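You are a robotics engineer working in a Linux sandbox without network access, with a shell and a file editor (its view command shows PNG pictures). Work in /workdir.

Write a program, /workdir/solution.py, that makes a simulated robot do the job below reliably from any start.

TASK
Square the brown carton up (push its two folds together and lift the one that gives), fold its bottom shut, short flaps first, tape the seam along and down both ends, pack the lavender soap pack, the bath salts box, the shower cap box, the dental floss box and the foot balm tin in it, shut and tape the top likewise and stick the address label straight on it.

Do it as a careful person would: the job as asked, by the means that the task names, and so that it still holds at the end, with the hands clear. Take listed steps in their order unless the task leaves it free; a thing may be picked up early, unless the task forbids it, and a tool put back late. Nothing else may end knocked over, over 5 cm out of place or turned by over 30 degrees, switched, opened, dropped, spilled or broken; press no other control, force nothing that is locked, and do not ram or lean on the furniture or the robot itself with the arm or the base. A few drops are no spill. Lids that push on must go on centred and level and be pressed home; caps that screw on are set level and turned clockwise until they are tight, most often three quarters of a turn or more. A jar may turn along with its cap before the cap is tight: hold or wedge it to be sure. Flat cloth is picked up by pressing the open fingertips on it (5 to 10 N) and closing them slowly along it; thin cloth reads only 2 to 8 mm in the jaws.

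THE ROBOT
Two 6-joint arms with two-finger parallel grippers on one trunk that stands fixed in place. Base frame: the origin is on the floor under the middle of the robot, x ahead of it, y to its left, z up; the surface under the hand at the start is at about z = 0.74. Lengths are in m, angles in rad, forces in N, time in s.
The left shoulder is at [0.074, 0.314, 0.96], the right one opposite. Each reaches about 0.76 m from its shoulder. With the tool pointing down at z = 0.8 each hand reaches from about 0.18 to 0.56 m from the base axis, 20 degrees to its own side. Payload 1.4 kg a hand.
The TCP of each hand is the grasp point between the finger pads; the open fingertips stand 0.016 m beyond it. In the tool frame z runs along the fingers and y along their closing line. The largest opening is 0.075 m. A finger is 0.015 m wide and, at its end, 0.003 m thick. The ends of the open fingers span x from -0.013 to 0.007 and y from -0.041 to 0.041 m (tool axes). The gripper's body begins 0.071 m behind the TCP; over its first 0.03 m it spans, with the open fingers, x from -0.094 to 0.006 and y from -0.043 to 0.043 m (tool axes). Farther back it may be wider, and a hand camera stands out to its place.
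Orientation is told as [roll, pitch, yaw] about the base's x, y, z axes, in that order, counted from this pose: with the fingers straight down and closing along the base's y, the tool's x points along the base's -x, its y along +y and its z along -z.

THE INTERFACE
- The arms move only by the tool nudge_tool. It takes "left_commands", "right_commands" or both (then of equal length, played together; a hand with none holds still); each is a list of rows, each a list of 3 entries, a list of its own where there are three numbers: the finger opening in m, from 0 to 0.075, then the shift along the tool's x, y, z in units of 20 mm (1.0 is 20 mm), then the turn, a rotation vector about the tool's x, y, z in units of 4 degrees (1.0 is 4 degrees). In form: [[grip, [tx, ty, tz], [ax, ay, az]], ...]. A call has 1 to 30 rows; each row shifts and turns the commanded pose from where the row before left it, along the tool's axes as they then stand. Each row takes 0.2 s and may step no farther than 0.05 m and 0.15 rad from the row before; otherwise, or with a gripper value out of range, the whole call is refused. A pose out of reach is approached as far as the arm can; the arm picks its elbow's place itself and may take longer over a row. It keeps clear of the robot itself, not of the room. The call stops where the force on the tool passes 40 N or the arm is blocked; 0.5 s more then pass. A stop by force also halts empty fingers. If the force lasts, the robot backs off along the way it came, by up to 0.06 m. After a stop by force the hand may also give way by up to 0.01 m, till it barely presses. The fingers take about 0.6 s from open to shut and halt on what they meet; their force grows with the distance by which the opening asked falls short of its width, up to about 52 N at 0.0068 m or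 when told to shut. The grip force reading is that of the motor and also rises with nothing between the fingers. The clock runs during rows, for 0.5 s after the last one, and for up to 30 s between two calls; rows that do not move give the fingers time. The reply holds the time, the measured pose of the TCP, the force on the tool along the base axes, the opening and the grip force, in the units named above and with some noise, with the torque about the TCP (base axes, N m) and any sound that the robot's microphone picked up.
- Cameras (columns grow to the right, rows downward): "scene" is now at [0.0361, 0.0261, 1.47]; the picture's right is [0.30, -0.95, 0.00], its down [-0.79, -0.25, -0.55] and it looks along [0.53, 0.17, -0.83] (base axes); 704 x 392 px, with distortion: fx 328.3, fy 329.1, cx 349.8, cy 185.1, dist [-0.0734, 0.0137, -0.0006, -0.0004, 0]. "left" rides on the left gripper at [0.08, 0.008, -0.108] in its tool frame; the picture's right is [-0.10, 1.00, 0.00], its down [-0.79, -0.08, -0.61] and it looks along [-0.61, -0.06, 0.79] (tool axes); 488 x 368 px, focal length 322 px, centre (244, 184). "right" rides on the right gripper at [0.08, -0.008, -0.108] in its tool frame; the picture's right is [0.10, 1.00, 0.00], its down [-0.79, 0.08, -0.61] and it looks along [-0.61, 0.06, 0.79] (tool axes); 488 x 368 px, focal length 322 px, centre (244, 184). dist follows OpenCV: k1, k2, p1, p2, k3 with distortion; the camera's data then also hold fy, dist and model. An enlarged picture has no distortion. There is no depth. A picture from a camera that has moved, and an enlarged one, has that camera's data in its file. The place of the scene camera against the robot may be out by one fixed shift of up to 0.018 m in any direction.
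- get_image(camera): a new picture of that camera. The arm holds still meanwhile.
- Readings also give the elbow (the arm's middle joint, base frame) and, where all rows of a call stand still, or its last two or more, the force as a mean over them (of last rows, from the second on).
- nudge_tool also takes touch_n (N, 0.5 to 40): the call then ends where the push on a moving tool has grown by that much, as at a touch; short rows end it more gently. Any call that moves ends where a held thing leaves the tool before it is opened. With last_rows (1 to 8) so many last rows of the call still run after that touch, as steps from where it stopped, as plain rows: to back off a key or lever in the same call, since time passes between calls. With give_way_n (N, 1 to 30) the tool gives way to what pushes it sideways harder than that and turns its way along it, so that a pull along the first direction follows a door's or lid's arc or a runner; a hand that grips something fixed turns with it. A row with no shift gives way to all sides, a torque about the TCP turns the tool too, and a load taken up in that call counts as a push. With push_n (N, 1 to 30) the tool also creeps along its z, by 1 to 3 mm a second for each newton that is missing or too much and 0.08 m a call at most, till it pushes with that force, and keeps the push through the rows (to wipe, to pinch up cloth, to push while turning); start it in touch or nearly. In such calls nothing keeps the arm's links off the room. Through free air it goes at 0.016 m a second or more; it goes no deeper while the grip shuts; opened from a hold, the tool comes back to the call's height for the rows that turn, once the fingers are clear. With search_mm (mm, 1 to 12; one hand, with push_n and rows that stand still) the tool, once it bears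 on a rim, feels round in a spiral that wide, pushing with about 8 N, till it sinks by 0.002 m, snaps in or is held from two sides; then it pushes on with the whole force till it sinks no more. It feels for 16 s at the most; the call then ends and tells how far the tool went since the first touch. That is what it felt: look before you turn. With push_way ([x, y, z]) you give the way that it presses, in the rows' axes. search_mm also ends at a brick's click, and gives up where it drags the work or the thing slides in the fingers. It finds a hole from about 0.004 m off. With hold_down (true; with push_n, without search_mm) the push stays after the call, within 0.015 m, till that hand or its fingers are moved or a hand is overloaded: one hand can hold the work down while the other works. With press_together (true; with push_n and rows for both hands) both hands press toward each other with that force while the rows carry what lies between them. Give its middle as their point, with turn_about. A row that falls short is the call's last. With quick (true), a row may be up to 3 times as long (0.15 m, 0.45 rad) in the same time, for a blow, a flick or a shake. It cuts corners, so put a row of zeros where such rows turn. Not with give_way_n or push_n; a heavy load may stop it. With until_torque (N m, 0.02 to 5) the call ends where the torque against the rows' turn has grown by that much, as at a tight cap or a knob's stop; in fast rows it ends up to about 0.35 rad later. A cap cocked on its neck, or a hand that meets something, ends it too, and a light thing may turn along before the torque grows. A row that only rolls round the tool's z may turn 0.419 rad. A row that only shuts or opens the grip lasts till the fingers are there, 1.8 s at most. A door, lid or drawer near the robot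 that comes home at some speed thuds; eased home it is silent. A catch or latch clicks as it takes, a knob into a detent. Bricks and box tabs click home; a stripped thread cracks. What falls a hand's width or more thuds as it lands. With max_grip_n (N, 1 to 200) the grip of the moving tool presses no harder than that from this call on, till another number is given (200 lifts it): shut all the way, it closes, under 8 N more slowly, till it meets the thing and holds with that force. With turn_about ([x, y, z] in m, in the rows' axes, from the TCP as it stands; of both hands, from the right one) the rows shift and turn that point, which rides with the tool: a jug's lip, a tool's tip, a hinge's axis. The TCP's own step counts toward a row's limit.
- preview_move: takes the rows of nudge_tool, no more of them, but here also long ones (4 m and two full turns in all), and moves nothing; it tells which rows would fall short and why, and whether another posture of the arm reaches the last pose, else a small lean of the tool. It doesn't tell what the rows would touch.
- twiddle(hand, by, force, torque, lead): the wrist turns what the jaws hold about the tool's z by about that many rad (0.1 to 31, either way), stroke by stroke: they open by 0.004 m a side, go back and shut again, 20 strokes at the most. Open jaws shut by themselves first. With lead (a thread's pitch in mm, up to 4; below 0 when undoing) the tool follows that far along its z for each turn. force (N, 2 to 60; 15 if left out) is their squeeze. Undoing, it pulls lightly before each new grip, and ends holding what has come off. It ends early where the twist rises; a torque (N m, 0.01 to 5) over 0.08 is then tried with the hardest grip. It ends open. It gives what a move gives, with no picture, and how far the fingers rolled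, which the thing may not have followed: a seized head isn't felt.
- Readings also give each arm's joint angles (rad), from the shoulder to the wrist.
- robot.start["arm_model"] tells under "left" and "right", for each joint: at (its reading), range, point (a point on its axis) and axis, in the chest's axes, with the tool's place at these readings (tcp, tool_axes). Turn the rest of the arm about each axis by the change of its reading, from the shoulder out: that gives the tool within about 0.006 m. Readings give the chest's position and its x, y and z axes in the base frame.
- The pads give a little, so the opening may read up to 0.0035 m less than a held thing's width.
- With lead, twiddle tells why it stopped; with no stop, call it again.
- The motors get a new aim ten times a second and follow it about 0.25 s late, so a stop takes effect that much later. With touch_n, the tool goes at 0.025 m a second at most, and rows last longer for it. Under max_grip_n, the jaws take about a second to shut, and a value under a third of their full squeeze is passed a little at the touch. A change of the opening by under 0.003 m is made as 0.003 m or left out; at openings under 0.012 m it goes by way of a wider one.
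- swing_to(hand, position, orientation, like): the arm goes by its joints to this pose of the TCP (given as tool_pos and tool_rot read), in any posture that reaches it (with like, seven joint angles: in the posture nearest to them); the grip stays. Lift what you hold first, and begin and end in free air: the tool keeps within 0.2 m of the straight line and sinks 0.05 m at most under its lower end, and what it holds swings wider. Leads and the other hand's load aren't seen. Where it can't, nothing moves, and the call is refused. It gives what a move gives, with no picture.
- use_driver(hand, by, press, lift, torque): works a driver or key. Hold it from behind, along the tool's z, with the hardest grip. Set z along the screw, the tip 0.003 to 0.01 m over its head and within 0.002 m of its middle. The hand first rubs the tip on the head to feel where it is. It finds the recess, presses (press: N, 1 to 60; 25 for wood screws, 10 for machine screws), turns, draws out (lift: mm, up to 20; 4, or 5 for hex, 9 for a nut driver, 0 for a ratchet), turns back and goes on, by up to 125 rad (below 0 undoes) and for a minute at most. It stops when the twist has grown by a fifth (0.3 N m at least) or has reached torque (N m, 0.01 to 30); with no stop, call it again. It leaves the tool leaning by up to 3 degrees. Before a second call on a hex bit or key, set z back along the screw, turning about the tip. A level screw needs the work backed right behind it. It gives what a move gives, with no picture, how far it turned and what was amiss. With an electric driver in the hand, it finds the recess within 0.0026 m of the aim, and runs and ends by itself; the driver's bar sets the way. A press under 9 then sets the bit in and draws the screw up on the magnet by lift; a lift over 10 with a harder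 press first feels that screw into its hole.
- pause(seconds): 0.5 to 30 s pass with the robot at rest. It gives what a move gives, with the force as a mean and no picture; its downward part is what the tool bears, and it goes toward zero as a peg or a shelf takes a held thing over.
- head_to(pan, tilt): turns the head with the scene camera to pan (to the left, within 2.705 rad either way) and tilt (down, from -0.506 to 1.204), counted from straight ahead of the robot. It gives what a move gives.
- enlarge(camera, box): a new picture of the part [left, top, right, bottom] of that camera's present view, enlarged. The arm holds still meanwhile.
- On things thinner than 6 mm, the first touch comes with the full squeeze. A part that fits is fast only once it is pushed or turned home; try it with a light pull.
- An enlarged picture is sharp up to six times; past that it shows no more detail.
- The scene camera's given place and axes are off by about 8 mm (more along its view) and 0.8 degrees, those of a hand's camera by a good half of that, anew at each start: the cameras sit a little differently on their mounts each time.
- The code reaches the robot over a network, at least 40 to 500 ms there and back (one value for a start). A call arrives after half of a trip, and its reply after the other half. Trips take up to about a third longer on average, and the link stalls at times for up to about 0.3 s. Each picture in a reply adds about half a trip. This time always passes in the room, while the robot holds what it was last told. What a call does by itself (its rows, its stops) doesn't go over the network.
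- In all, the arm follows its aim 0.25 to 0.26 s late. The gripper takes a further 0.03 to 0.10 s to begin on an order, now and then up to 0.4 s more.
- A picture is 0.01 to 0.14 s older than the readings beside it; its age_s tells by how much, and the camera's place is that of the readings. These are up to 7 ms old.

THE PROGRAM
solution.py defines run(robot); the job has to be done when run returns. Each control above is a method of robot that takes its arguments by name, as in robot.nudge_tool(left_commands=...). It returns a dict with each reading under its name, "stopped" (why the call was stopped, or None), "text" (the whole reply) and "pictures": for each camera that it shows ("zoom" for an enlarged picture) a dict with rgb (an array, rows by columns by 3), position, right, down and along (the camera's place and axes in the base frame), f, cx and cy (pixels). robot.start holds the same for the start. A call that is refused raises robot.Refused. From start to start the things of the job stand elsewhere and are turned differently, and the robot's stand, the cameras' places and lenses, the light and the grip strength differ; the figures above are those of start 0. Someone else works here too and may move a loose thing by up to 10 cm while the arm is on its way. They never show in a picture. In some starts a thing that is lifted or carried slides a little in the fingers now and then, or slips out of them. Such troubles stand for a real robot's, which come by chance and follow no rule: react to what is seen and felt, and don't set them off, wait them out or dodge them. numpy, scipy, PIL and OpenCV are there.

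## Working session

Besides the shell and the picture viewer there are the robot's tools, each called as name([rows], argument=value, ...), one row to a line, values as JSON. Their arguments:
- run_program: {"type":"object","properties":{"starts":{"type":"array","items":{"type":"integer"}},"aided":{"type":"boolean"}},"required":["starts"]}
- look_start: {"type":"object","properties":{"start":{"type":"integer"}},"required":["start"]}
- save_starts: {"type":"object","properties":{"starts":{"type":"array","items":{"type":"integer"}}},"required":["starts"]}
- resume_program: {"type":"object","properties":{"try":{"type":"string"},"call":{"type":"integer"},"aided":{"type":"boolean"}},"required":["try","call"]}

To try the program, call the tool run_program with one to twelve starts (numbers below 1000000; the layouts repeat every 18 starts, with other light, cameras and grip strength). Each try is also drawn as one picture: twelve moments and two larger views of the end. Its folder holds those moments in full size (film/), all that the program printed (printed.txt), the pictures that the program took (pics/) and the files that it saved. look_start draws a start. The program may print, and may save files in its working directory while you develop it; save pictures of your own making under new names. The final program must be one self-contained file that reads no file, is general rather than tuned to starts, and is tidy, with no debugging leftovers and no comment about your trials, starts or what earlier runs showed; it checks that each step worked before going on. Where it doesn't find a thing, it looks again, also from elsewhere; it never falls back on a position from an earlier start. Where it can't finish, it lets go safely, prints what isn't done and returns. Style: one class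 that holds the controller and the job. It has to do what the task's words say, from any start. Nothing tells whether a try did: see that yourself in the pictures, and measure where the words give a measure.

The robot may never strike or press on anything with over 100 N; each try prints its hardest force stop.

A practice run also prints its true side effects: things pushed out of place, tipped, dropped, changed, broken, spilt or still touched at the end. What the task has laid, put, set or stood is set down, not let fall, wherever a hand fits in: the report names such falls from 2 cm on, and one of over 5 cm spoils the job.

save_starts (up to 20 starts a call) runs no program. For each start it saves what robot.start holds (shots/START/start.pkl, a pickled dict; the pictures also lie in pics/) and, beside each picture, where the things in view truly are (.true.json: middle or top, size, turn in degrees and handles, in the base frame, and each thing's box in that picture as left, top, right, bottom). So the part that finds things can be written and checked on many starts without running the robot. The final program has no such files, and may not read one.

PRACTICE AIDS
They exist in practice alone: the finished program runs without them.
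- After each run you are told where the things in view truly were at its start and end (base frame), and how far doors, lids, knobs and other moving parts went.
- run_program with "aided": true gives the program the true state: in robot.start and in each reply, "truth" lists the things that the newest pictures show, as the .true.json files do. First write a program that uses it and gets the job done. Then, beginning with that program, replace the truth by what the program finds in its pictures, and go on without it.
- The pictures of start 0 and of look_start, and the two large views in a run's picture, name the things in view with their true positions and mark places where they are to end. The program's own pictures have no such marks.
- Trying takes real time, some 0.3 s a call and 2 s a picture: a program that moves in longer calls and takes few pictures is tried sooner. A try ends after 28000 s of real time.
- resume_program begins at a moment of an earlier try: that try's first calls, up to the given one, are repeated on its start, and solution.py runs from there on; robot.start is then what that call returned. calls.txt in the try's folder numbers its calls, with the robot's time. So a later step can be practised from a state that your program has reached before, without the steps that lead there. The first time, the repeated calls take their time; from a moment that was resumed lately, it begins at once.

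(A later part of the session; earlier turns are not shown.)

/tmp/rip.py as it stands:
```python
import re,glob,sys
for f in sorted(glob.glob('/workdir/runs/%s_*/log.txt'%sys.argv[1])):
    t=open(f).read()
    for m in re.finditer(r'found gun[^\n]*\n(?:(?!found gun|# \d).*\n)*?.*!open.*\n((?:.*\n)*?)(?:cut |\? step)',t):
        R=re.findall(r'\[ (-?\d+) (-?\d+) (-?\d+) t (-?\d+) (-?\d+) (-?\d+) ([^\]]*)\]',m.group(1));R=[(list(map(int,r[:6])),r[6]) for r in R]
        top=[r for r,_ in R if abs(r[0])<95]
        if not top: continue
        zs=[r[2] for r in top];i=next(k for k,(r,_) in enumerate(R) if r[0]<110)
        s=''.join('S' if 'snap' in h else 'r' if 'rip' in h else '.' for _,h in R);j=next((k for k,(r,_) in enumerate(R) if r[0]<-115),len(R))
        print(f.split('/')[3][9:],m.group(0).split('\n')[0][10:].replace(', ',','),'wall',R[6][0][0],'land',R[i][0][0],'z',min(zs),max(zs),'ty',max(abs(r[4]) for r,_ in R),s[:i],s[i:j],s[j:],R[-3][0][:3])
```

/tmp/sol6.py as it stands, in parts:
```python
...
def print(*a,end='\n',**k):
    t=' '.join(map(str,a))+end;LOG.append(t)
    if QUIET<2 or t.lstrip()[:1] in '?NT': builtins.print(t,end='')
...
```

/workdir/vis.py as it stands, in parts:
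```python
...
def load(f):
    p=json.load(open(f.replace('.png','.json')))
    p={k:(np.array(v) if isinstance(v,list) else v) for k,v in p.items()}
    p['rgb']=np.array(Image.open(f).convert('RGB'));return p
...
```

View /workdir/v/a.png

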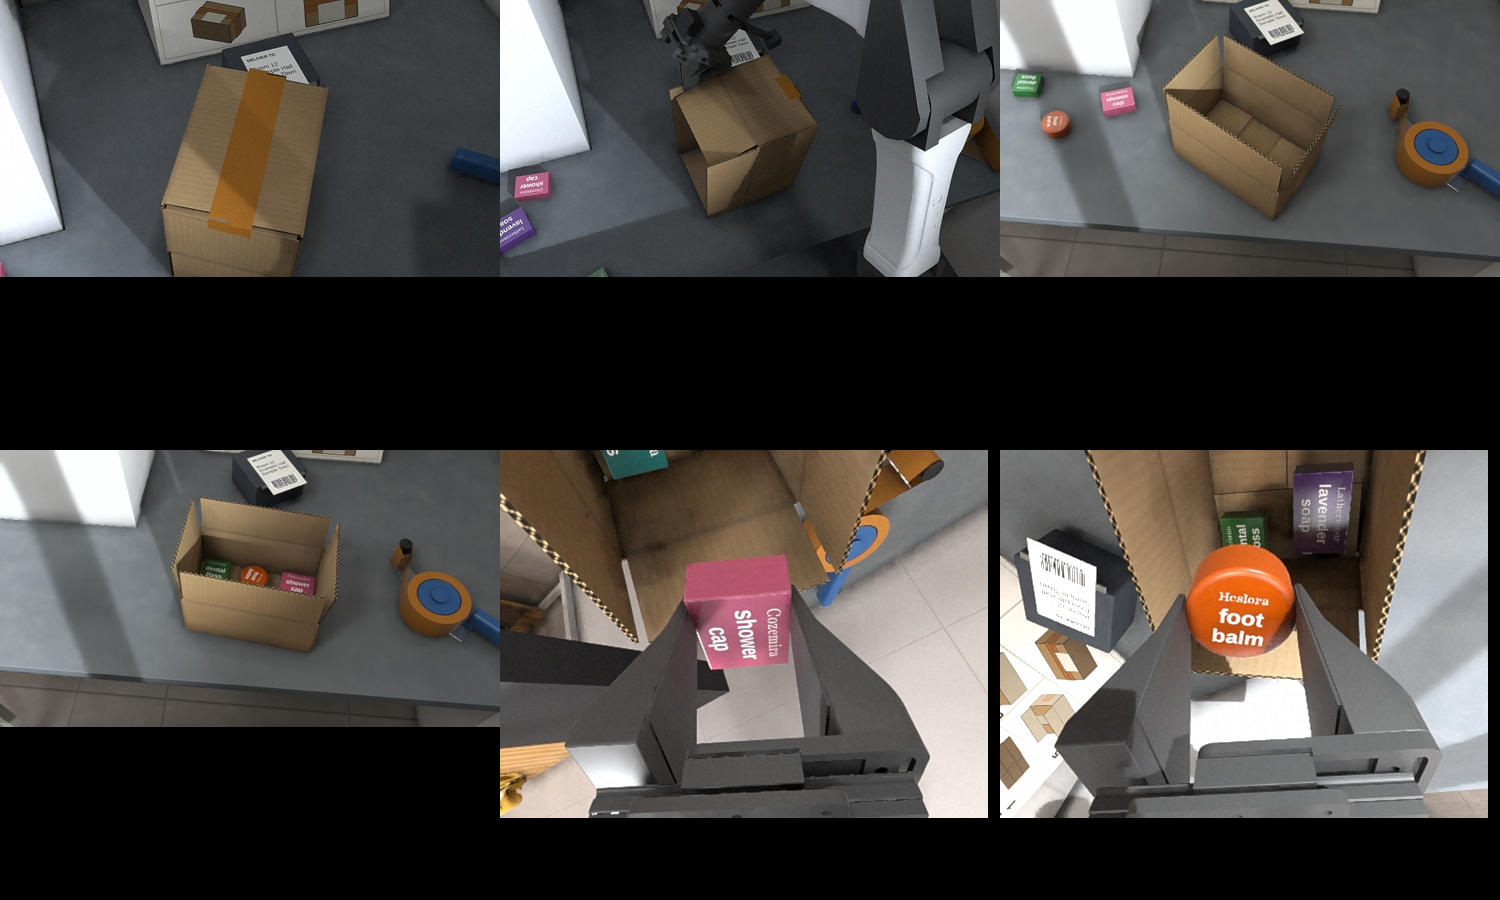

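```bash
cd /workdir && cat rip.py; python3 rip.py 146 2>&1 | tail -40; grep -n "TAIL\|CUTTING\|ALONG_WALL\|ROLLED =" src/a_head.py; sed -n '300,336p' runs/146_start173/calls.txt | cut -c1-260
```

```text
import re,glob,sys
for f in sorted(glob.glob('/workdir/runs/%s_*/log.txt'%sys.argv[1])):
    t=open(f).read()
    for part in t.split('\nshut l')[1:]:
        part=re.split(r'\n# \d|\n\? step',part)[0]
        R=re.findall(r'\[ (-?\d+) (-?\d+) (-?\d+) t (-?\d+) (-?\d+) (-?\d+) ([^\]]*)\]',part);R=[(list(map(int,r[:6])),r[6]) for r in R]
        top=[r for r,_ in R if abs(r[0])<95]
        if not top: continue
        zs=[r[2] for r in top];i=next(k for k,(r,_) in enumerate(R) if r[0]<110)
        s=''.join('S' if 'snap' in h else 'r' if 'rip' in h else '.' for _,h in R);j=next((k for k,(r,_) in enumerate(R) if r[0]<-115),len(R))
        h=re.findall(r'!here \[\s*(\S+)\s+(\S+)\s+(\S+)\s+(\S+)\s+(\S+)',t[:t.index(part)])[-1]
        print(f.split('/')[3][9:].rjust(2),*[round(float(x)*(1000 if k==2 else 1)) for k,x in enumerate(h)],'wall',R[6][0][0],'land',*R[i-1][0][:3:2],'>',*R[i][0][:3:2],'z',min(zs),max(zs),'ty',max(abs(r[4]) for r,_ in R),s[:i],s[i:j],s[j:-5],R[-6][0][2])
401:ROLLED, TAIL, LAST_TAIL, CUTTING = LENGTH / 2 + CARD + ROLLER_RADIUS, 0.05, 0.057, 66.0
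405:ALONG_WALL, ALONG_TOP, GENTLY = 6.0, 8.0, 2.6
300 748.9 s nudge_tool
301 750.5 s nudge_tool
302 751.9 s nudge_tool
303 753.7 s nudge_tool
304 755.0 s nudge_tool
305 757.6 s nudge_tool
306 764.9 s nudge_tool
307 766.1 s swing_to
308 770.9 s nudge_tool
309 772.3 s nudge_tool
310 772.8 s enlarge
311 781.0 s nudge_tool
312 781.5 s get_image
313 784.6 s nudge_tool
314 786.4 s nudge_tool
315 788.9 s nudge_tool
316 791.1 s nudge_tool
317 795.9 s nudge_tool
318 797.1 s swing_to
319 801.9 s nudge_tool
320 803.3 s nudge_tool
321 804.9 s nudge_tool
322 806.8 s nudge_tool
323 814.0 s nudge_tool
324 815.2 s swing_to
325 815.7 s enlarge
326 822.7 s nudge_tool
327 825.8 s nudge_tool
328 826.3 s enlarge
329 833.7 s nudge_tool
330 836.7 s nudge_tool
331 842.0 s nudge_tool
332 843.2 s swing_to
333 846.2 s nudge_tool
334 847.4 s swing_to
335 847.9 s enlarge
336 849.5 s enlarge
```

```bash
cd /workdir && ls runs/146_start173/pics | grep png | head -30 | tr '\n' ' '; python3 - <<'E'
from PIL import Image
import glob
fs=sorted(glob.glob('runs/146_start173/pics/*zoom.png'))[:12]
W=Image.new('RGB',(1500,1120))
for k,f in enumerate(fs):
    im=Image.open(f).convert('RGB');im.thumbnail((500,280));W.paste(im,(k%3*500,k//3*280))
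W.save('v/a.png')
E
```

```text
000_left.png 000_right.png 000_scene.png 007_scene.png 008_zoom.png 010_scene.png 011_zoom.png 012_zoom.png 015_left.png 017_left.png 020_left.png 023_left.png 025_left.png 028_left.png 034_right.png 036_right.png 039_right.png 042_right.png 044_right.png 047_right.png 051_zoom.png 052_zoom.png 054_zoom.png 055_zoom.png 056_zoom.png 057_zoom.png 058_zoom.png 061_right.png 077_zoom.png 078_zoom.png 
```

View /workdir/v/a.png

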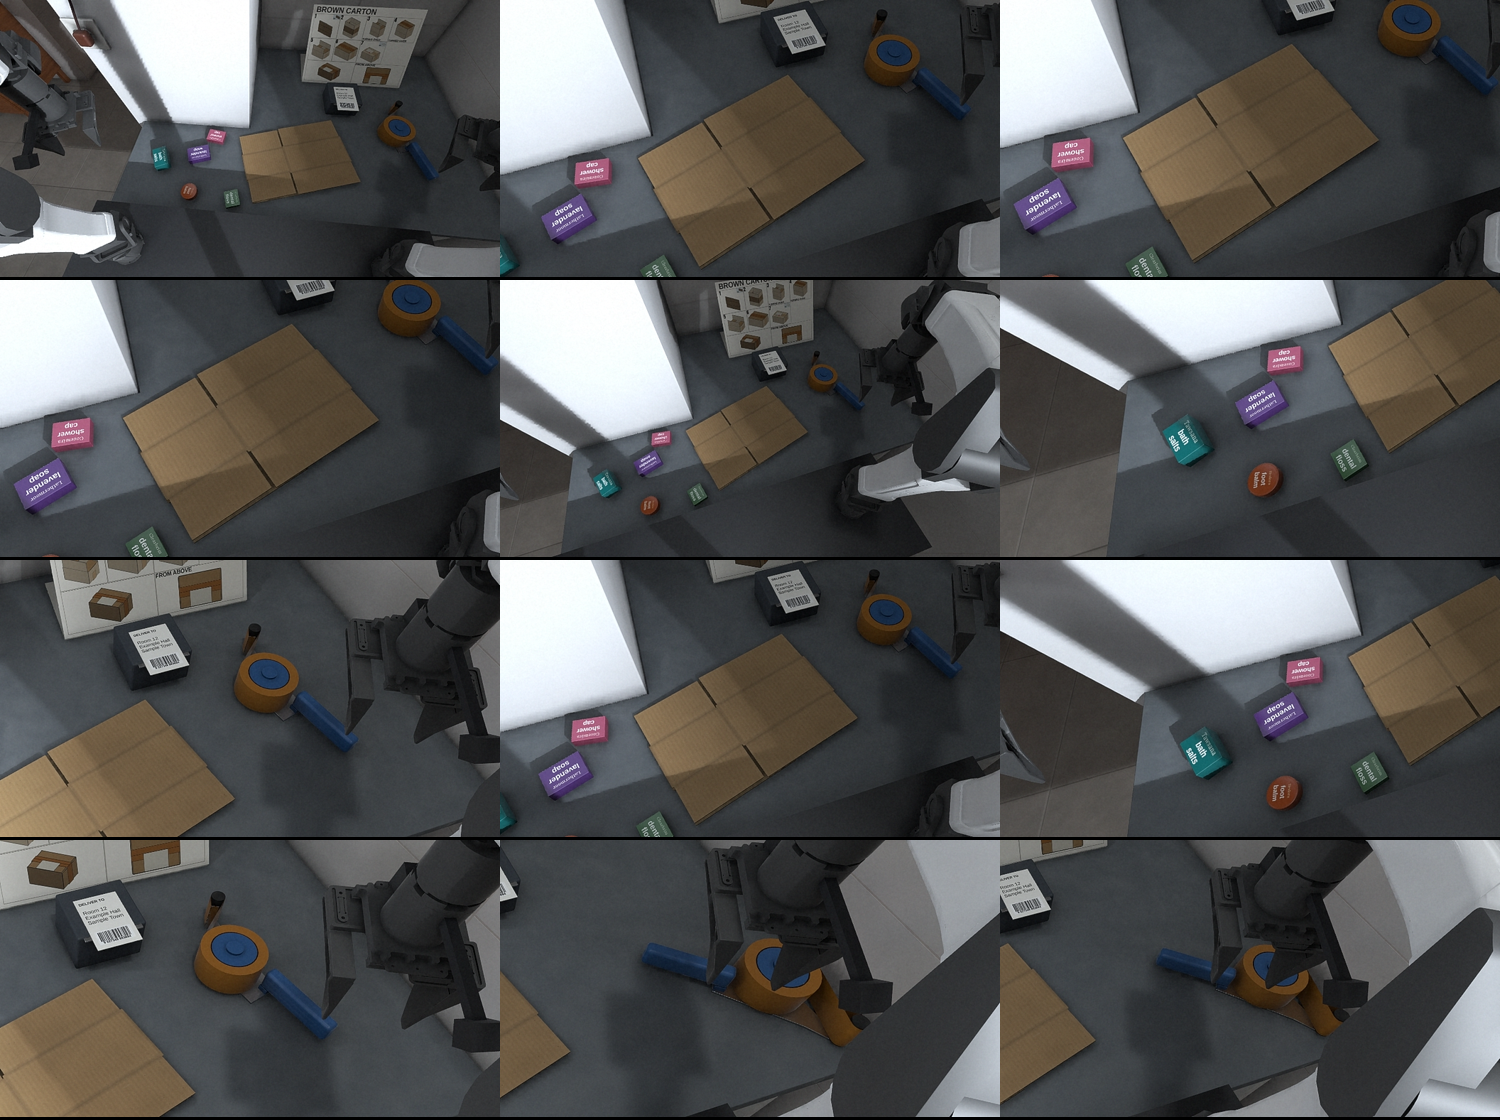

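```bash
cd /workdir && cat > tabs.py <<'E'
import glob,json,sys,cv2,numpy as np
from PIL import Image
for run in sys.argv[1:]:
  for d in sorted(glob.glob(f'/workdir/runs/{run}_start*')):
    F=sorted(glob.glob(d+'/pics/*zoom.png'),key=lambda f:int(f.split('/')[-1].split('_')[0]))
    n=[int(f.split('/')[-1].split('_')[0]) for f in F];J=[json.load(open(f[:-3]+'json')) for f in F];fs=[j['f'] for j in J]
    out=[]
    for g,i in enumerate([i for i in range(1,len(F)) if n[i]-n[i-1]>70]):
        k=next((k for k in range(i,len(F)) if fs[k]>fs[i]*1.25),None)
        if k is None: continue
        j=J[k];im=np.array(Image.open(F[k]).convert('RGB'));z=0.92 if g==0 else 0.845
        s=cv2.cvtColor(cv2.GaussianBlur(im,(0,0),1),cv2.COLOR_RGB2HSV)[...,1].astype(float)
        h,w=s.shape;c=s[h//2-5:h//2+5,w//2-5:w//2+5].mean()
        m=cv2.morphologyEx((s>0.8*c).astype('uint8'),cv2.MORPH_OPEN,np.ones((7,7)));m=cv2.morphologyEx(m,cv2.MORPH_CLOSE,np.ones((7,7)))
        _,L=cv2.connectedComponents(m);v,u=np.nonzero(L==L[h//2,w//2])
        p=np.array(j['position']);r=np.array(j['along'])+np.outer((u-j['cx'])/j['f'],j['right'])+np.outer((v-j['cy'])/j['f'],j['down'])
        P=(p+r*((z-p[2])/r[:,2:]))[:,:2];mid=P.mean(0);a=np.linalg.svd(P-mid,full_matrices=False)[2][0]
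        a*=np.sign(a@(mid-p[:2]));t=(P-p[:2])@a;far,near=np.percentile(t,[99.7,0.3]);D=far-0.229;H=p[2]-z
        out.append(round(1000*H*(D-near)/near))
    print(d.split('/')[-1],out)
E
python3 tabs.py 134 144 146
```

```text
134_start137 [38, 64]
134_start138 [62, 99]
134_start139 [59, 85]
134_start140 [58, 77]
134_start141 [49, 83]
134_start142 [60, 100, 100]
134_start143 [65, 102]
134_start144 [51, 87]
134_start145 [57, 92]
134_start146 [57, 63]
134_start147 [46, 71]
134_start148 [57, 76]
144_start149 [42, 76]
144_start150 [52, 84]
144_start151 [51, 83]
144_start152 [51, 68]
144_start153 [50]
144_start154 [46, 81]
144_start155 [39]
144_start156 [63, 81]
144_start157 [61, 94]
144_start158 [51, 78]
144_start159 [56]
144_start160 [60, 98]
146_start169 [44, 80]
146_start170 [63, 95]
146_start171 [60, 95]
146_start172 [43, 78]
146_start173 [22, 64]
146_start174 [41, 64]
146_start175 [39, 68]
146_start176 [33, 47]
146_start177 [52, 73]
146_start178 [32, 66]
146_start179 [46, 77]
146_start180 [57, 92]
```

```bash
cd /workdir && python3 rip.py 132; python3 rip.py 131; python3 rip.py 143; python3 tabs.py 131 132 143 125 120; grep -n "TAPING_RANGES" -A3 src/a_head.py; grep -n "def rollrep" -A14 src/x_dev.py; cat rl.py; grep -n "def gun_at" -A10 src/a_head.py
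```

```text
110 92 93 49 89 37 wall 144 land 113 15 > 105 16 z 11 14 ty 11 .............rrr........... ...r......rrr.rr.r.r.r.rr....r... ....rr.r...S. -56
110 91 84 45 83 35 wall 136 land 118 12 > 106 14 z 10 12 ty 7 ..........r..r.r.......... .r.......r.r.rr.r.rr.rr.r..r..... ....r..r.rS..S. -57
115 91 81 -10 80 33 wall 136 land 115 9 > 105 8 z 6 10 ty 11 .........r..r.r......... ...r......rr.rr.r.rr.r.r.r....... ....r.r....S. -58
115 97 74 49 90 26 wall 134 land 120 4 > 104 8 z 6 9 ty 8 .........r..r.r......... ....r.....r..rrr.r.rr.rr.r....... .....r.r.rS..S. -59
117 91 87 25 85 23 wall 143 land 119 10 > 105 10 z 8 16 ty 16 ...........r..r.r.......... ...r.....r.rr.rrr.r.r.r.r..r..... ....r.rr...S. -59
117 91 91 40 83 37 wall 133 land 116 10 > 105 10 z 8 11 ty 7 .........r..r.r........... ..r.......rr.r.rr.r.r.r.rr......r ....r.r.rS.S. -54
127 90 84 46 83 30 wall 137 land 115 14 > 103 14 z -57 11 ty 18 ..........r..r.r........r.. ..........rrr.rr.r.rr.r.r..r..... ...r..rr..S. -59
128 92 89 47 89 36 wall 137 land 115 11 > 106 11 z 8 13 ty 12 ..........r..rr.......... ....r....r.rrr.r.rr.r.rr..r.... ....r..r...S. -57
128 94 92 45 90 35 wall 135 land 110 10 > 109 10 z 7 12 ty 7 .........r..r.r.......... ..r.....r.rr.rr.r.rr.r.r.r.... ....r.r.rS..S. -58
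129 92 74 50 88 31 wall 138 land 115 11 > 106 11 z 7 10 ty 9 ..........r.r.r.......r... .........r.r.rrr.r.rr.r.r.r..... ....r.rr...S. -59
129 93 93 49 90 26 wall 135 land 119 7 > 102 10 z 8 11 ty 8 .........r..r.r....... .......r.....rr.rr.r.rr.rr.r..r.... ...r.r.rS..S. -58
130 89 88 31 89 31 wall 136 land 111 11 > 107 12 z 8 12 ty 11 ..........r.r.r.......... ....r....r.rr.r.rr.r.r.rr..r..... ....rrr...S. -59
130 92 87 27 87 37 wall 134 land 119 9 > 105 13 z 9 12 ty 9 ..........r..rr.......... ....r.....rr.rr.rr.r.rr.r...r... ...r..r.rS..S. -56
131 92 73 50 82 31 wall 145 land 112 4 > 107 5 z 5 16 ty 12 ...........r.r.r....r............ .rr.r.rr.rr.r.rr..r.... ....r..r..S. -60
131 94 97 50 86 37 wall 135 land 123 7 > 107 9 z 6 14 ty 13 ..........r.r.r.....r... .........r.rr.rr.r.r.rr.r..r... ....rr.rS..S. -56
133 85 76 48 84 33 wall 136 land 111 12 > 106 12 z 8 11 ty 10 .........r...rr............ .r.......r.r.rrr.r.rr.r.r..r.... ....r..r...S. -57
133 93 98 47 86 37 wall 134 land 118 8 > 105 13 z 9 11 ty 12 .........r...rr........ r............rrr.r.r.rr.rr.r...r... ....r.rrS.SS -58
134 92 95 49 89 35 wall 137 land 112 11 > 103 11 z 8 12 ty 9 .........r...rr......r.... ..........rrr.rr.r.rr.rr..r..... ....r.rr...S. -57
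134 91 90 50 89 37 wall 134 land 116 7 > 99 10 z 8 13 ty 13 ..........r..rr....... .......r.....rr.rr.rr.r.r.rr..r.... ....r.rrS.S. -56
135 91 90 23 90 33 wall 137 land 112 14 > 105 13 z 9 12 ty 7 .........r...rr......r.... .........r.rr.rr.r.rr.r.r..r..... ....r.r.r...S. -57
135 92 93 10 88 36 wall 134 land 118 11 > 104 14 z 10 13 ty 8 ..........r..r.r.....r... ..........rrr.r.rr.r.r.rr...r... ....r..rrS.S. -57
136 92 88 49 87 36 wall 136 land 116 8 > 108 8 z 6 8 ty 9 ..........r.r.r.....r.... .........r.rr.rr.rrr.r.r..r..... ...r.rr...S. -56
136 96 86 50 85 35 wall 134 land 117 6 > 105 8 z 5 9 ty 12 ..........r.r.r.....r... ..........rr.rr.rr.r.rr.r..r.... ....r.r.rS. -60
101 93 90 45 88 33 wall 137 land 115 11 > 105 12 z 8 9 ty 8 ..........r..rr............ ...r.....r.rr..r.rr.r.r.r.r...... ......r.rr...S. -56
101 97 96 19 87 37 wall 134 land 117 10 > 105 14 z 9 10 ty 8 ..........r..r.r......... ....r.....rr.rr.r.r.rr.r.r...r... .....r.rrS..S. -57
102 94 93 50 79 29 wall 137 land 118 7 > 103 9 z 6 9 ty 11 ..........r.r.r.....r.... ..........rrr.r.rr.rr.r.r.r...... ...r..r.r...S. -56
102 94 92 50 87 35 wall 134 land 116 4 > 103 9 z 7 9 ty 9 ..........r.r.r....... .......r.....rr.r.rr.r.rr.rr....... .....r.rrS..S. -57
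107 91 90 12 90 38 wall 137 land 114 12 > 108 12 z 9 13 ty 11 .........r...r.r......r.... .........r.rrr.rr.r.rr.r..r.... ...r.r.r...S. -55
107 101 96 25 87 37 wall 135 land 131 -2 > 104 12 z 9 14 ty 11 .........r...rr...... ...rr....r.rrrr.rr.r.rr..r... ....r.rrS..S. -57
110 92 90 10 90 37 wall 136 land 114 12 > 106 10 z 6 9 ty 11 .........r..r.r.....r.... .........r.rr.rr.rr.r.rr.r...... ....r.r...S. -57
110 95 92 50 89 31 wall 146 land 115 9 > 99 13 z 9 12 ty 8 ............r..rr........ ....r........rr.rr.r.rr.r.rr..r.... .....r.r.rS..S. -57
113 89 75 46 76 23 wall 136 land 110 6 > 109 5 z 6 12 ty 12 .........r...rr............... r....rr.r..r.r.rr.r.r.r..... ....r.rr.....S. -57
113 88 73 36 83 36 wall 145 land 121 7 > 105 10 z 7 13 ty 11 ...........r.r.r......... ...r......rr.rr.rr.r.rr.r..r.... ...rr.rS.S. -57
115 93 90 46 90 32 wall 137 land 113 8 > 106 8 z 5 13 ty 18 .........r..r.r.......... ....r....r.rr.rr.r.rr.rr.............................  12
117 92 96 12 77 38 wall 136 land 110 11 > 106 11 z 8 28 ty 18 ..........r..rr.......... ....r....r.rrr.r.r.r.rr.r..r.........................  13
118 91 77 50 89 32 wall 137 land 118 9 > 91 10 z 7 10 ty 18 .........r..r.r....... ......r.....rr..rrr.rr.r.rr..r..... .....rrr...S. -59
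118 95 99 48 83 35 wall 146 land 121 8 > 109 12 z 8 10 ty 12 ...........r..r.r....... r............rrr..r.r.rr.r.r.r.... .....rrrS..S. -56
121 91 80 -9 75 30 wall 138 land 110 16 > 98 17 z 8 13 ty 9 ............rr.r............ ...r.....rr.rr.r.rr.r.r.r..r...... ......r......S. -56
121 95 78 50 83 32 wall 134 land 113 13 > 107 19 z 10 21 ty 9 ..........r.Sr.......... .......r......r.r.rrr.r.r.rr..r......r ....r.rrS.S. -56
124 92 87 49 87 30 wall 136 land 112 10 > 109 10 z 7 15 ty 9 ..........r..rr........... ....r...r.r.rrr.r.rr.r.r.r..... ....rr.r....S. -57
124 91 80 50 79 31 wall 145 land 115 10 > 107 11 z 8 14 ty 8 ...........r..rr......r... .........r.r.rr.r.rr.rr.r...r... ....r.r.rS..S. -57
90 89 86 50 86 34 wall 135 land 112 12 > 104 12 z 7 10 ty 10 .........r..r..r.......... ....r.....rr.rr.rr.r.rr.r.r..... ....r.rr...S. -55
90 93 90 49 89 37 wall 133 land 116 8 > 98 12 z 8 10 ty 7 ..........r..rr........ ......r......rr.rr.r.rr.r.rr....... r..r..rrS..S. -55
93 101 94 50 88 31 wall 143 land 117 14 > 101 14 z 10 12 ty 7 ..........r...rr.......r... .........r.rr.rr.r.rr.r.r..r..... ...r.r.r....S. -57
93 85 85 48 83 35 wall 134 land 121 9 > 105 12 z 8 12 ty 15 ..........r..rr.......... .r........rr.rrr.r.rr.r.r..r... ....r..rS..S. -56
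114 93 90 15 90 37 wall 134 land 121 6 > 108 11 z 9 13 ty 6 ..........r.r.r.......r .............r.rr.rr.rr.r.r.r..r..... .....r.r.r...S. -55
114 92 90 41 87 23 wall 135 land 119 11 > 108 13 z 10 13 ty 4 .........r..r.r........... ...r.....r.rr.rr..r.r.rr.r..r.... .....r.rr.S.S. -58
132 92 75 43 73 37 wall 136 land 113 14 > 105 14 z 9 14 ty 8 ..........r..r.r........... ...r.....rr..r.rr.r.r.r.rr...r.... .....r..r.r...S. -56
132 91 91 8 90 23 wall 146 land 112 16 > 102 17 z 11 16 ty 6 ............r.Sr.r............ ...r......rr.rr.rr..r..r.rr......... .....r.rr.S.S. -56
42 87 82 38 82 36 wall 145 land 115 12 > 106 13 z 9 12 ty 7 ...........r..rr.......r.... .........r.rr.rr.r.r.rr.r..r..... .....r..r.r...S. -58
42 93 89 7 87 22 wall 133 land 120 10 > 101 13 z 8 12 ty 5 ..........r..rr.......... ...r.....r.r.rr.r.r.r..r.r.r..r..... .....r.r.rS.S. -57
 6 87 73 43 71 38 wall 135 land 116 20 > 109 21 z 16 19 ty 9 ............rr..r.......r.... ..........rr.rr.r.r.r..rrr...r..... ...r.....r..S. -56
 6 92 93 17 84 23 wall 144 land 116 13 > 87 14 z 12 15 ty 8 ..........r...r.r.......r r..r.........rrr.r.rr..rr..rr...r... .....r.rr.S.S. -57
131_start101 []
131_start102 []
131_start107 []
131_start110 []
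131_start113 []
131_start115 []
131_start117 []
131_start118 []
131_start121 []
131_start124 []
131_start90 []
131_start93 []
132_start110 []
132_start115 []
132_start117 []
132_start127 []
132_start128 []
132_start129 []
132_start130 []
132_start131 []
132_start133 []
132_start134 []
132_start135 []
132_start136 []
143_start114 [41, 69]
143_start132 [57, 92]
143_start42 [45, 76]
143_start6 [58, 93]
125_start101 []
125_start102 []
125_start103 []
125_start104 []
125_start105 []
125_start107 []
125_start90 []
125_start91 []
125_start93 []
125_start94 []
125_start97 []
125_start98 []
120_start67 []
120_start69 []
120_start70 []
120_start71 []
120_start72 []
120_start74 []
120_start75 []
120_start77 []
120_start79 []
120_start80 []
120_start81 []
120_start82 []
403:TAPING_RANGES = [(85, 105), (65, 100), (-0.01, 0.05), (60, 90), (22, 38), (22, 38),
404-                 (-0.08, -0.04), (20, 48), (-0.082, 0.04), (-110, 30), (20, 55), (40, 220)]
405-ALONG_WALL, ALONG_TOP, GENTLY = 6.0, 8.0, 2.6
406-# How far the hand may be steered off its way; the room that the far end of the handle needs beside the left forearm.
65:    def rollrep(s,S):
66-        L=s.tool('right')@inv(TAPING);g,c=s.truth('blue tape gun'),s.truth('brown carton');e=[]
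67-        if g and c and g.get('handles'):
68-            a,b=unit(L[:3,:3]@vec(-.093,-.0174,0)),unit(np.array(g['handles'][0])-g['centre']);R=from_rotvec(np.cross(a,b))@L[:3,:3]
69-            P=np.array(g['centre'])+R@(ROLLER-vec(0,0,.029));C=s.carton.copy();C=pose(R=spun(Z,wrap(c['yaw']-yaw_of(C),180))[:3,:3]@C[:3,:3])
70-            C[:3,3]=np.array(c['centre'])-place(C@wall_frame(90.,0)@moved(0,-CARD/2,0));St=C@inv(s.carton)@S
71-            e=['T',*r1(apply(inv(St),P)),'a',*r1((St[:3,:3].T@R[:,2])[[0,2]]/DEG,1),'g',*r1(np.cross(a,b)@L[:3,:3]/DEG,1)[1:]]
72-        print('[',*r1(s.roller(S)),'t',*r1(s.rolling[7:]),*e,s.state.get('text','').partition('heard:')[2].split('\n')[0],end=']')
73-    def rep(s,t,w=.22,P=None,C=None):
74-        C=s.carton if C is None else C
75-        if w: s.scene_picture(place(C) if P is None else P,w)
76-        print(t,*[f"{h[0]}{r1(apply(inv(C),s.tip(h)))}F{r1(s.force(h)@C[:3,:3],1)}w{s.state[h+'_grip_width']*1e3:.1f}".replace(' ','') for h in HANDS],s.angles(),s.state['stopped'][:60] if s.state.get('stopped') else '')
77-
78-import pickle,json,time,sys,builtins
79-LOG=[]
import re,sys
t=open('/workdir/runs/%s/log.txt'%sys.argv[1]).read()
for n,part in enumerate(t.split('\nshut l')[1:]):
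    if len(sys.argv)>2 and str(n) not in sys.argv[2].split(','): continue
    part=re.split(r'\n# \d|\n\? step',part)[0];print('pass',n)
    out=[]
    for m in re.finditer(r'\[ (-?\d+) (-?\d+) (-?\d+) t (\S+) (\S+) (\S+) T (\S+) (\S+) (\S+) a (\S+) (\S+) g (\S+) (\S+) ([^\]]*)\]',part):
        g=m.groups();out.append('%s,%s,%s%s%s'%(g[6],g[7],g[8],'' if abs(int(g[10]))<4 else '/%s'%g[10],'S' if 'snap' in g[13] else 'r' if 'rip' in g[13] else ''))
    print(' '.join(out))
464:def gun_at(seam, x, z, pitch):
465-    """The gun with its roller's axis at x, z in the seam's plane and its head pitched down."""
466-    return seam @ moved(x, 0, z) @ spun(Y, pitch) @ spun(X, 90) @ pose(-ROLLER)
467-
468-
469-# The goods with their sizes, and the two rows in which they are packed: each thing's place along the carton.
470-GOODS = {'lavender soap pack': vec(0.075, 0.05, 0.028), 'bath salts box': vec(0.07, 0.045, 0.038),
471-         'shower cap box': vec(0.062, 0.045, 0.022), 'dental floss box': vec(0.05, 0.045, 0.02),
472-         'foot balm tin': vec(0.051, 0.051, 0.025)}
473-ROWS = [{'lavender soap pack': 0.048, 'bath salts box': -0.05},
474-        {'shower cap box': 0.066, 'dental floss box': -0.072, 'foot balm tin': -0.006}]
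```

```bash
cd /workdir && for s in 114 132 42 6; do echo $s; python3 - <<E
import re
t=open('/workdir/runs/143_start$s/log.txt').read()
for part in t.split('\nshut l')[1:]:
    part=re.split(r'\n# \d|\n\? step',part)[0]
    R=re.findall(r'\[ -?\d+ -?\d+ -?\d+ t [^\]]*\]',part)
    print('\n'.join(R[-24:-3]));print(re.findall(r'!tail.*',part));print()
    break
E
done; grep -h "!tail" runs/13[12]_*/log.txt runs/125_*/log.txt | cut -c1-100
```

```text
114
[ -97 0 13 t -4 1 0 T -102 2 13 a 1 0 g 2 0 ]
[ -101 0 13 t -5 1 0 T -107 1 12 a 1 0 g 2 0 ]
[ -105 0 13 t -5 2 0 T -110 2 13 a 1 0 g 2 0 ]
[ -111 0 13 t -6 2 0 T -116 2 12 a 1 0 g 2 0 ]
[ -125 2 2 t -5 2 0 T -132 3 0 a 1 -1 g 2 0 ]
[ -128 1 -4 t -5 1 0 T -133 3 -6 a 1 0 g 2 0 ]
[ -124 -2 -8 t -5 1 0 T -131 2 -9 a 1 0 g 2 0 ]
[ -124 -2 -9 t 2 1 14 T -130 4 -10 a 2 0 g 3 0 ]
[ -123 -1 -9 t 1 2 13 T -131 4 -9 a 2 0 g 2 0 ]
[ -123 1 -12 t 1 2 10 T -130 6 -11 a 2 0 g 2 0  rip]
[ -120 -1 -15 t 1 2 7 T -130 5 -13 a 1 0 g 3 0 ]
[ -120 0 -26 t 1 2 4 T -130 8 -25 a 0 0 g 3 -1  rip]
[ -120 -1 -37 t 0 2 2 T -130 9 -36 a 1 -1 g 3 0 ]
[ -116 -3 -48 t 0 3 2 T -129 6 -46 a -2 0 g 3 0  rip]
[ -116 -2 -56 t 0 4 2 T -130 8 -56 a -2 0 g 3 -1 ]
[ -116 -1 -57 t 0 5 1 T -129 8 -57 a -2 0 g 2 -1 ]
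[ -115 -2 -57 t 0 5 1 T -128 7 -57 a -3 0 g 2 0 ]
[ -116 1 -56 t 0 6 2 T -132 10 -58 a -2 -1 g 2 -1  snap]
[ -116 2 -55 t 0 5 1 T -131 9 -57 a -3 -1 g 2 -1 ]
[ -116 1 -56 t 0 5 0 T -130 7 -58 a -3 -1 g 2 -1 ]
[ -117 0 -58 t 0 4 -1 T -133 6 -61 a -3 0 g 1 -1 ]
['!tail [26, 26, 26, 25, 25, 17, 10, 10, 10, 10, 10, 10, 10, 10, 10, 10]']

132
[ -101 0 14 t -6 4 0 T -102 0 11 a 2 0 g 2 0 ]
[ -107 0 13 t -7 4 0 T -107 2 12 a 2 0 g 3 1 ]
[ -110 0 13 t -6 4 0 T -110 3 11 a 2 0 g 3 1 ]
[ -117 0 13 t -6 3 0 T -116 1 13 a 2 0 g 2 1 ]
[ -129 3 5 t -4 3 0 T -128 5 3 a 2 -1 g 3 1 ]
[ -131 1 -2 t -4 2 0 T -132 1 -4 a 2 0 g 2 1 ]
[ -130 -2 -5 t -4 2 0 T -131 0 -7 a 2 0 g 3 0 ]
[ -129 0 -7 t -1 3 11 T -130 5 -7 a 3 0 g 3 1 ]
[ -129 0 -8 t 0 2 10 T -130 4 -8 a 3 0 g 3 1  rip]
[ -123 -2 -10 t 0 2 8 T -130 9 -10 a 0 0 g 3 0 ]
[ -119 -3 -13 t 0 3 6 T -129 14 -11 a -3 0 g 4 0 ]
[ -119 -1 -23 t 0 4 3 T -128 15 -21 a -4 0 g 3 1  rip]
[ -119 -1 -35 t 0 4 0 T -130 15 -35 a -4 0 g 3 0 ]
[ -119 0 -47 t 0 5 -1 T -129 16 -45 a -3 0 g 3 0  rip]
[ -119 0 -57 t 0 5 -1 T -130 17 -56 a -3 0 g 4 0 ]
[ -118 0 -58 t 0 5 -1 T -129 15 -59 a -4 -1 g 3 0 ]
[ -118 -2 -58 t 0 5 0 T -130 14 -60 a -3 -1 g 3 0 ]
[ -118 1 -57 t 0 5 0 T -131 15 -60 a -4 -1 g 3 0  snap]
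[ -118 1 -56 t 0 5 0 T -131 15 -60 a -4 -1 g 3 0 ]
[ -118 1 -56 t 0 5 -1 T -131 12 -60 a -5 -1 g 2 0 ]
[ -120 1 -58 t 0 4 -1 T -133 11 -62 a -5 -1 g 2 0 ]
['!tail [24, 23, 24, 23, 24, 19, 9, 9, 9, 10, 9, 9, 9, 9, 9, 9]']

42
[ -102 -1 13 t -3 2 0 T -105 4 11 a 2 0 g 3 0 ]
[ -104 -1 13 t -3 2 0 T -106 1 13 a 1 0 g 2 1 ]
[ -111 0 12 t -4 3 0 T -112 3 13 a 2 0 g 2 1 ]
[ -118 3 10 t -3 2 0 T -122 6 9 a 2 -1 g 2 0 ]
[ -127 2 1 t -1 1 0 T -130 7 0 a 2 -1 g 3 1 ]
[ -127 -2 -5 t -1 0 0 T -129 2 -5 a 2 0 g 3 1 ]
[ -127 -2 -8 t -1 1 0 T -130 3 -8 a 2 0 g 3 1 ]
[ -126 -1 -7 t 2 2 14 T -130 6 -7 a 3 0 g 3 1 ]
[ -126 0 -11 t 2 3 12 T -130 7 -10 a 3 0 g 3 0  rip]
[ -125 -1 -14 t 1 3 10 T -130 8 -12 a 3 0 g 4 0 ]
[ -124 -1 -17 t 1 3 8 T -130 9 -14 a 3 -1 g 4 0 ]
[ -125 2 -26 t 1 3 6 T -129 11 -23 a 2 -1 g 3 0  rip]
[ -124 0 -35 t 0 2 4 T -130 9 -33 a 3 -1 g 3 0 ]
[ -119 -3 -47 t 0 3 3 T -129 10 -45 a -1 0 g 3 0  rip]
[ -119 -2 -55 t 0 4 2 T -129 10 -53 a -1 0 g 3 0 ]
[ -116 -2 -56 t 0 5 1 T -129 10 -56 a -3 0 g 3 0 ]
[ -116 -2 -57 t 0 5 0 T -129 10 -58 a -4 0 g 3 0 ]
[ -115 -2 -57 t 0 6 0 T -130 10 -58 a -3 0 g 3 0  snap]
[ -115 1 -58 t 0 7 0 T -130 11 -60 a -4 0 g 2 0 ]
[ -115 0 -58 t 0 6 1 T -129 8 -61 a -4 0 g 2 0 ]
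[ -116 -1 -59 t 0 7 1 T -131 8 -63 a -4 0 g 2 0 ]
['!tail [24, 25, 25, 25, 25, 20, 10, 10, 9, 10, 9, 10, 10, 10, 10, 9]']

6
[ -98 1 18 t -10 6 0 T -96 12 12 a 3 -1 g 4 0 ]
[ -101 0 18 t -10 5 0 T -98 10 12 a 3 0 g 4 1 ]
[ -104 0 18 t -11 5 0 T -101 8 12 a 3 0 g 4 1 ]
[ -112 0 18 t -13 5 0 T -109 9 12 a 3 0 g 4 1 ]
[ -113 0 18 t -12 5 0 T -112 11 12 a 3 0 g 4 0 ]
[ -133 4 5 t -12 5 0 T -132 12 -2 a 3 -1 g 3 0 ]
[ -132 0 -3 t -12 4 0 T -131 10 -10 a 3 -1 g 4 0 ]
[ -129 0 -2 t -5 4 12 T -129 10 -10 a 3 -1 g 4 0 ]
[ -129 0 -6 t -4 4 10 T -128 12 -12 a 3 -1 g 4 0  rip]
[ -128 3 -9 t -3 4 8 T -129 17 -15 a 4 -2 g 5 0 ]
[ -118 -4 -11 t -2 2 6 T -128 15 -15 a -2 -1 g 5 0 ]
[ -119 -1 -23 t -2 4 3 T -128 19 -27 a -1 -1 g 5 0 ]
[ -118 -1 -35 t -1 4 2 T -128 19 -40 a -2 -1 g 5 0 ]
[ -117 -2 -46 t -1 5 1 T -129 16 -51 a -2 0 g 5 -1 ]
[ -117 -1 -55 t -1 6 1 T -129 16 -60 a -2 -1 g 5 -1  rip]
[ -120 2 -58 t 0 6 0 T -129 23 -63 a -1 -2 g 5 -1 ]
[ -118 2 -58 t 0 6 0 T -128 22 -65 a -1 -2 g 4 0 ]
[ -118 1 -57 t 0 5 1 T -129 20 -65 a -2 -2 g 4 -1  snap]
[ -117 1 -56 t 0 4 1 T -128 19 -65 a -2 -2 g 4 0 ]
[ -117 -1 -56 t 0 4 0 T -128 16 -65 a -3 -2 g 4 0 ]
[ -122 2 -61 t 0 4 -1 T -133 18 -72 a -3 -1 g 3 -1 ]
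['!tail [26, 26, 26, 26, 26, 21, 10, 10, 10, 10, 10, 10, 10, 10, 10, 10]']

!tail [24, 23, 22, 22, 23, 19, 9, 9, 9, 9, 10, 9, 9, 9, 9, 9]
!tail [19, 19, 19, 19, 19, 19, 19, 19, 9, 9, 9, 9, 9, 9, 9, 9]
!tail [22, 21, 21, 22, 21, 19, 9, 9, 9, 9, 9, 9, 9, 9, 9, 9]
!tail [19, 19, 19, 19, 19, 18, 18, 16, 9, 9, 9, 9, 9, 9, 9, 8]
!tail [25, 24, 24, 24, 24, 20, 9, 9, 8, 9, 9, 9, 9, 9, 9, 9]
!tail [18, 18, 18, 18, 18, 17, 17, 17, 9, 9, 9, 9, 9, 9, 8, 8]
!tail [25, 24, 24, 24, 24, 21, 10, 10, 10, 10, 10, 10, 10, 10, 10, 10]
!tail [24, 24, 25, 24, 25, 15, 10, 10, 10, 10, 10, 10, 10, 10, 10, 10]
!tail [22, 22, 21, 21, 21, 21, 20, 20, 10, 10, 10, 10, 10, 10, 10, 10]
!tail [24, 24, 24, 24, 24, 17, 9, 9, 9, 9, 9, 9, 9, 9, 9, 9]
!tail [21, 21, 21, 20, 21, 20, 19, 18, 9, 9, 9, 9, 9, 9, 9, 9]
!tail [23, 19, 9, 9, 9, 9, 9, 9, 9, 9, 9, 9, 9, 9, 9, 9]
!tail [19, 19, 20, 20, 20, 20, 10, 9, 9, 9, 9, 9, 9, 9, 9, 9]
!tail [24, 24, 23, 23, 23, 19, 10, 10, 10, 10, 10, 10, 10, 10, 10, 10]
!tail [21, 21, 21, 20, 20, 20, 20, 19, 10, 10, 10, 10, 10, 10, 10, 10]
!tail [23, 22, 22, 22, 22, 19, 10, 10, 10, 10, 10, 10, 10, 10, 10, 10]
!tail [19, 19, 19, 19, 18, 18, 18, 17, 9, 10, 10, 10, 10, 10, 9, 9]
!tail [23, 22, 24, 22, 23, 20, 9, 9, 9, 9, 9, 9, 9, 9, 9, 9]
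!tail [22, 21, 22, 21, 22, 21, 19, 19, 9, 9, 9, 9, 9, 9, 9, 9]
!tail [24, 24, 24, 23, 24, 22, 10, 10, 9, 10, 10, 10, 10, 10, 10, 10]
!tail [18, 19, 19, 18, 18, 18, 17, 16, 10, 10, 10, 10, 10, 10, 10, 10]
!tail [23, 23, 23, 18, 9, 9, 9, 9, 9, 9, 9, 9, 9, 9, 9, 9]
!tail [20, 20, 20, 20, 19, 19, 18, 18, 9, 9, 9, 9, 9, 9, 9, 9]
!tail [24, 24, 24, 23, 24, 16, 10, 10, 9, 10, 10, 10, 10, 10, 10, 9]
!tail [21, 20, 20, 20, 19, 20, 19, 18, 9, 9, 9, 9, 9, 9, 9, 9]
!tail [25, 25, 25, 26, 25, 23, 10, 10, 9, 11, 10, 11, 10, 10, 10, 10]
!tail [23, 24, 23, 23, 23, 14, 9, 10, 9, 10, 10, 9, 10, 9, 9, 9]
!tail [18, 18, 18, 18, 17, 17, 16, 16, 9, 9, 9, 9, 10, 9, 9, 9]
!tail [24, 24, 24, 25, 23, 18, 9, 10, 9, 9, 9, 9, 9, 10, 9, 9]
!tail [18, 19, 18, 18, 18, 18, 18, 17, 9, 9, 9, 9, 9, 9, 9, 9]
!tail [23, 23, 23, 23, 22, 21, 10, 10, 10, 10, 10, 10, 10, 10, 10, 10]
!tail [21, 20, 20, 20, 21, 20, 19, 20, 10, 10, 10, 10, 10, 10, 10, 10]
!tail [24, 24, 25, 24, 24, 12, 10, 10, 9, 9, 9, 10, 10, 10, 9, 10]
!tail [21, 22, 21, 21, 21, 19, 19, 18, 9, 9, 10, 10, 9, 10, 9, 9]
!tail [23, 23, 23, 22, 23, 19, 9, 9, 9, 9, 9, 9, 9, 9, 9, 9]
!tail [20, 20, 20, 20, 20, 19, 18, 17, 9, 9, 9, 9, 9, 9, 9, 9]
!tail [24, 23, 23, 23, 23, 20, 9, 10, 9, 10, 10, 10, 9, 9, 9, 9]
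!tail [21, 21, 21, 21, 20, 20, 20, 18, 9, 9, 9, 10, 9, 9, 9, 9]
!tail [23, 23, 23, 23, 24, 12, 9, 9, 9, 9, 9, 9, 9, 9, 9, 9]
!tail [20, 21, 21, 20, 19, 19, 18, 18, 9, 9, 9, 9, 9, 9, 9, 9]
!tail [24, 24, 24, 24, 26, 13, 9, 9, 9, 9, 9, 9, 9, 10, 9, 10]
!tail [21, 21, 20, 20, 21, 20, 19, 19, 9, 9, 9, 9, 10, 9, 9, 9]
!tail [25, 25, 25, 25, 24, 21, 10, 10, 10, 10, 10, 10, 9, 10, 9, 9]
!tail [6, 9, 9, 9, 9, 9, 9, 9, 2, 7, 10, 11, 8, 9, 10, 10]
!tail [24, 23, 23, 23, 22, 19, 10, 10, 9, 10, 10, 10, 10, 9, 10, 9]
!tail [22, 22, 22, 22, 21, 20, 19, 18, 9, 9, 10, 9, 9, 9, 9, 9]
!tail [24, 24, 23, 23, 23, 21, 9, 9, 9, 10, 9, 9, 10, 9, 9, 9]
!tail [20, 20, 20, 20, 19, 19, 18, 18, 9, 9, 9, 9, 9, 9, 9, 9]
!tail [23, 23, 22, 22, 22, 19, 11, 11, 10, 11, 10, 11, 10, 11, 11, 11]
!tail [20, 20, 20, 19, 19, 19, 18, 17, 10, 10, 11, 10, 11, 11, 10, 10]
!tail [25, 24, 24, 24, 25, 21, 9, 9, 9, 9, 9, 9, 9, 9, 8, 9]
!tail [21, 21, 20, 20, 20, 19, 19, 18, 9, 9, 9, 9, 9, 9, 8, 9]
!tail [22, 21, 21, 21, 21, 18, 10, 10, 9, 10, 10, 10, 10, 10, 10, 10]
!tail [23, 22, 22, 22, 22, 20, 8, 9, 8, 8, 8, 9, 8, 8, 8, 8]
!tail [18, 18, 18, 18, 18, 17, 17, 16, 8, 8, 8, 8, 8, 8, 8, 8]
!tail [24, 24, 24, 23, 23, 21, 10, 10, 10, 10, 10, 10, 11, 10, 10, 10]
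!tail [20, 20, 19, 19, 19, 20, 19, 18, 10, 10, 10, 10, 10, 10, 10, 10]
!tail [23, 23, 23, 23, 23, 19, 9, 9, 9, 9, 9, 9, 9, 9, 9, 9]
!tail [20, 20, 19, 18, 19, 18, 18, 17, 9, 9, 9, 9, 9, 9, 9, 8]
!tail [24, 23, 23, 23, 23, 21, 10, 10, 10, 10, 10, 10, 10, 10, 10, 10]
!tail [22, 22, 21, 21, 21, 21, 20, 19, 10, 10, 10, 10, 10, 10, 10, 10]
```

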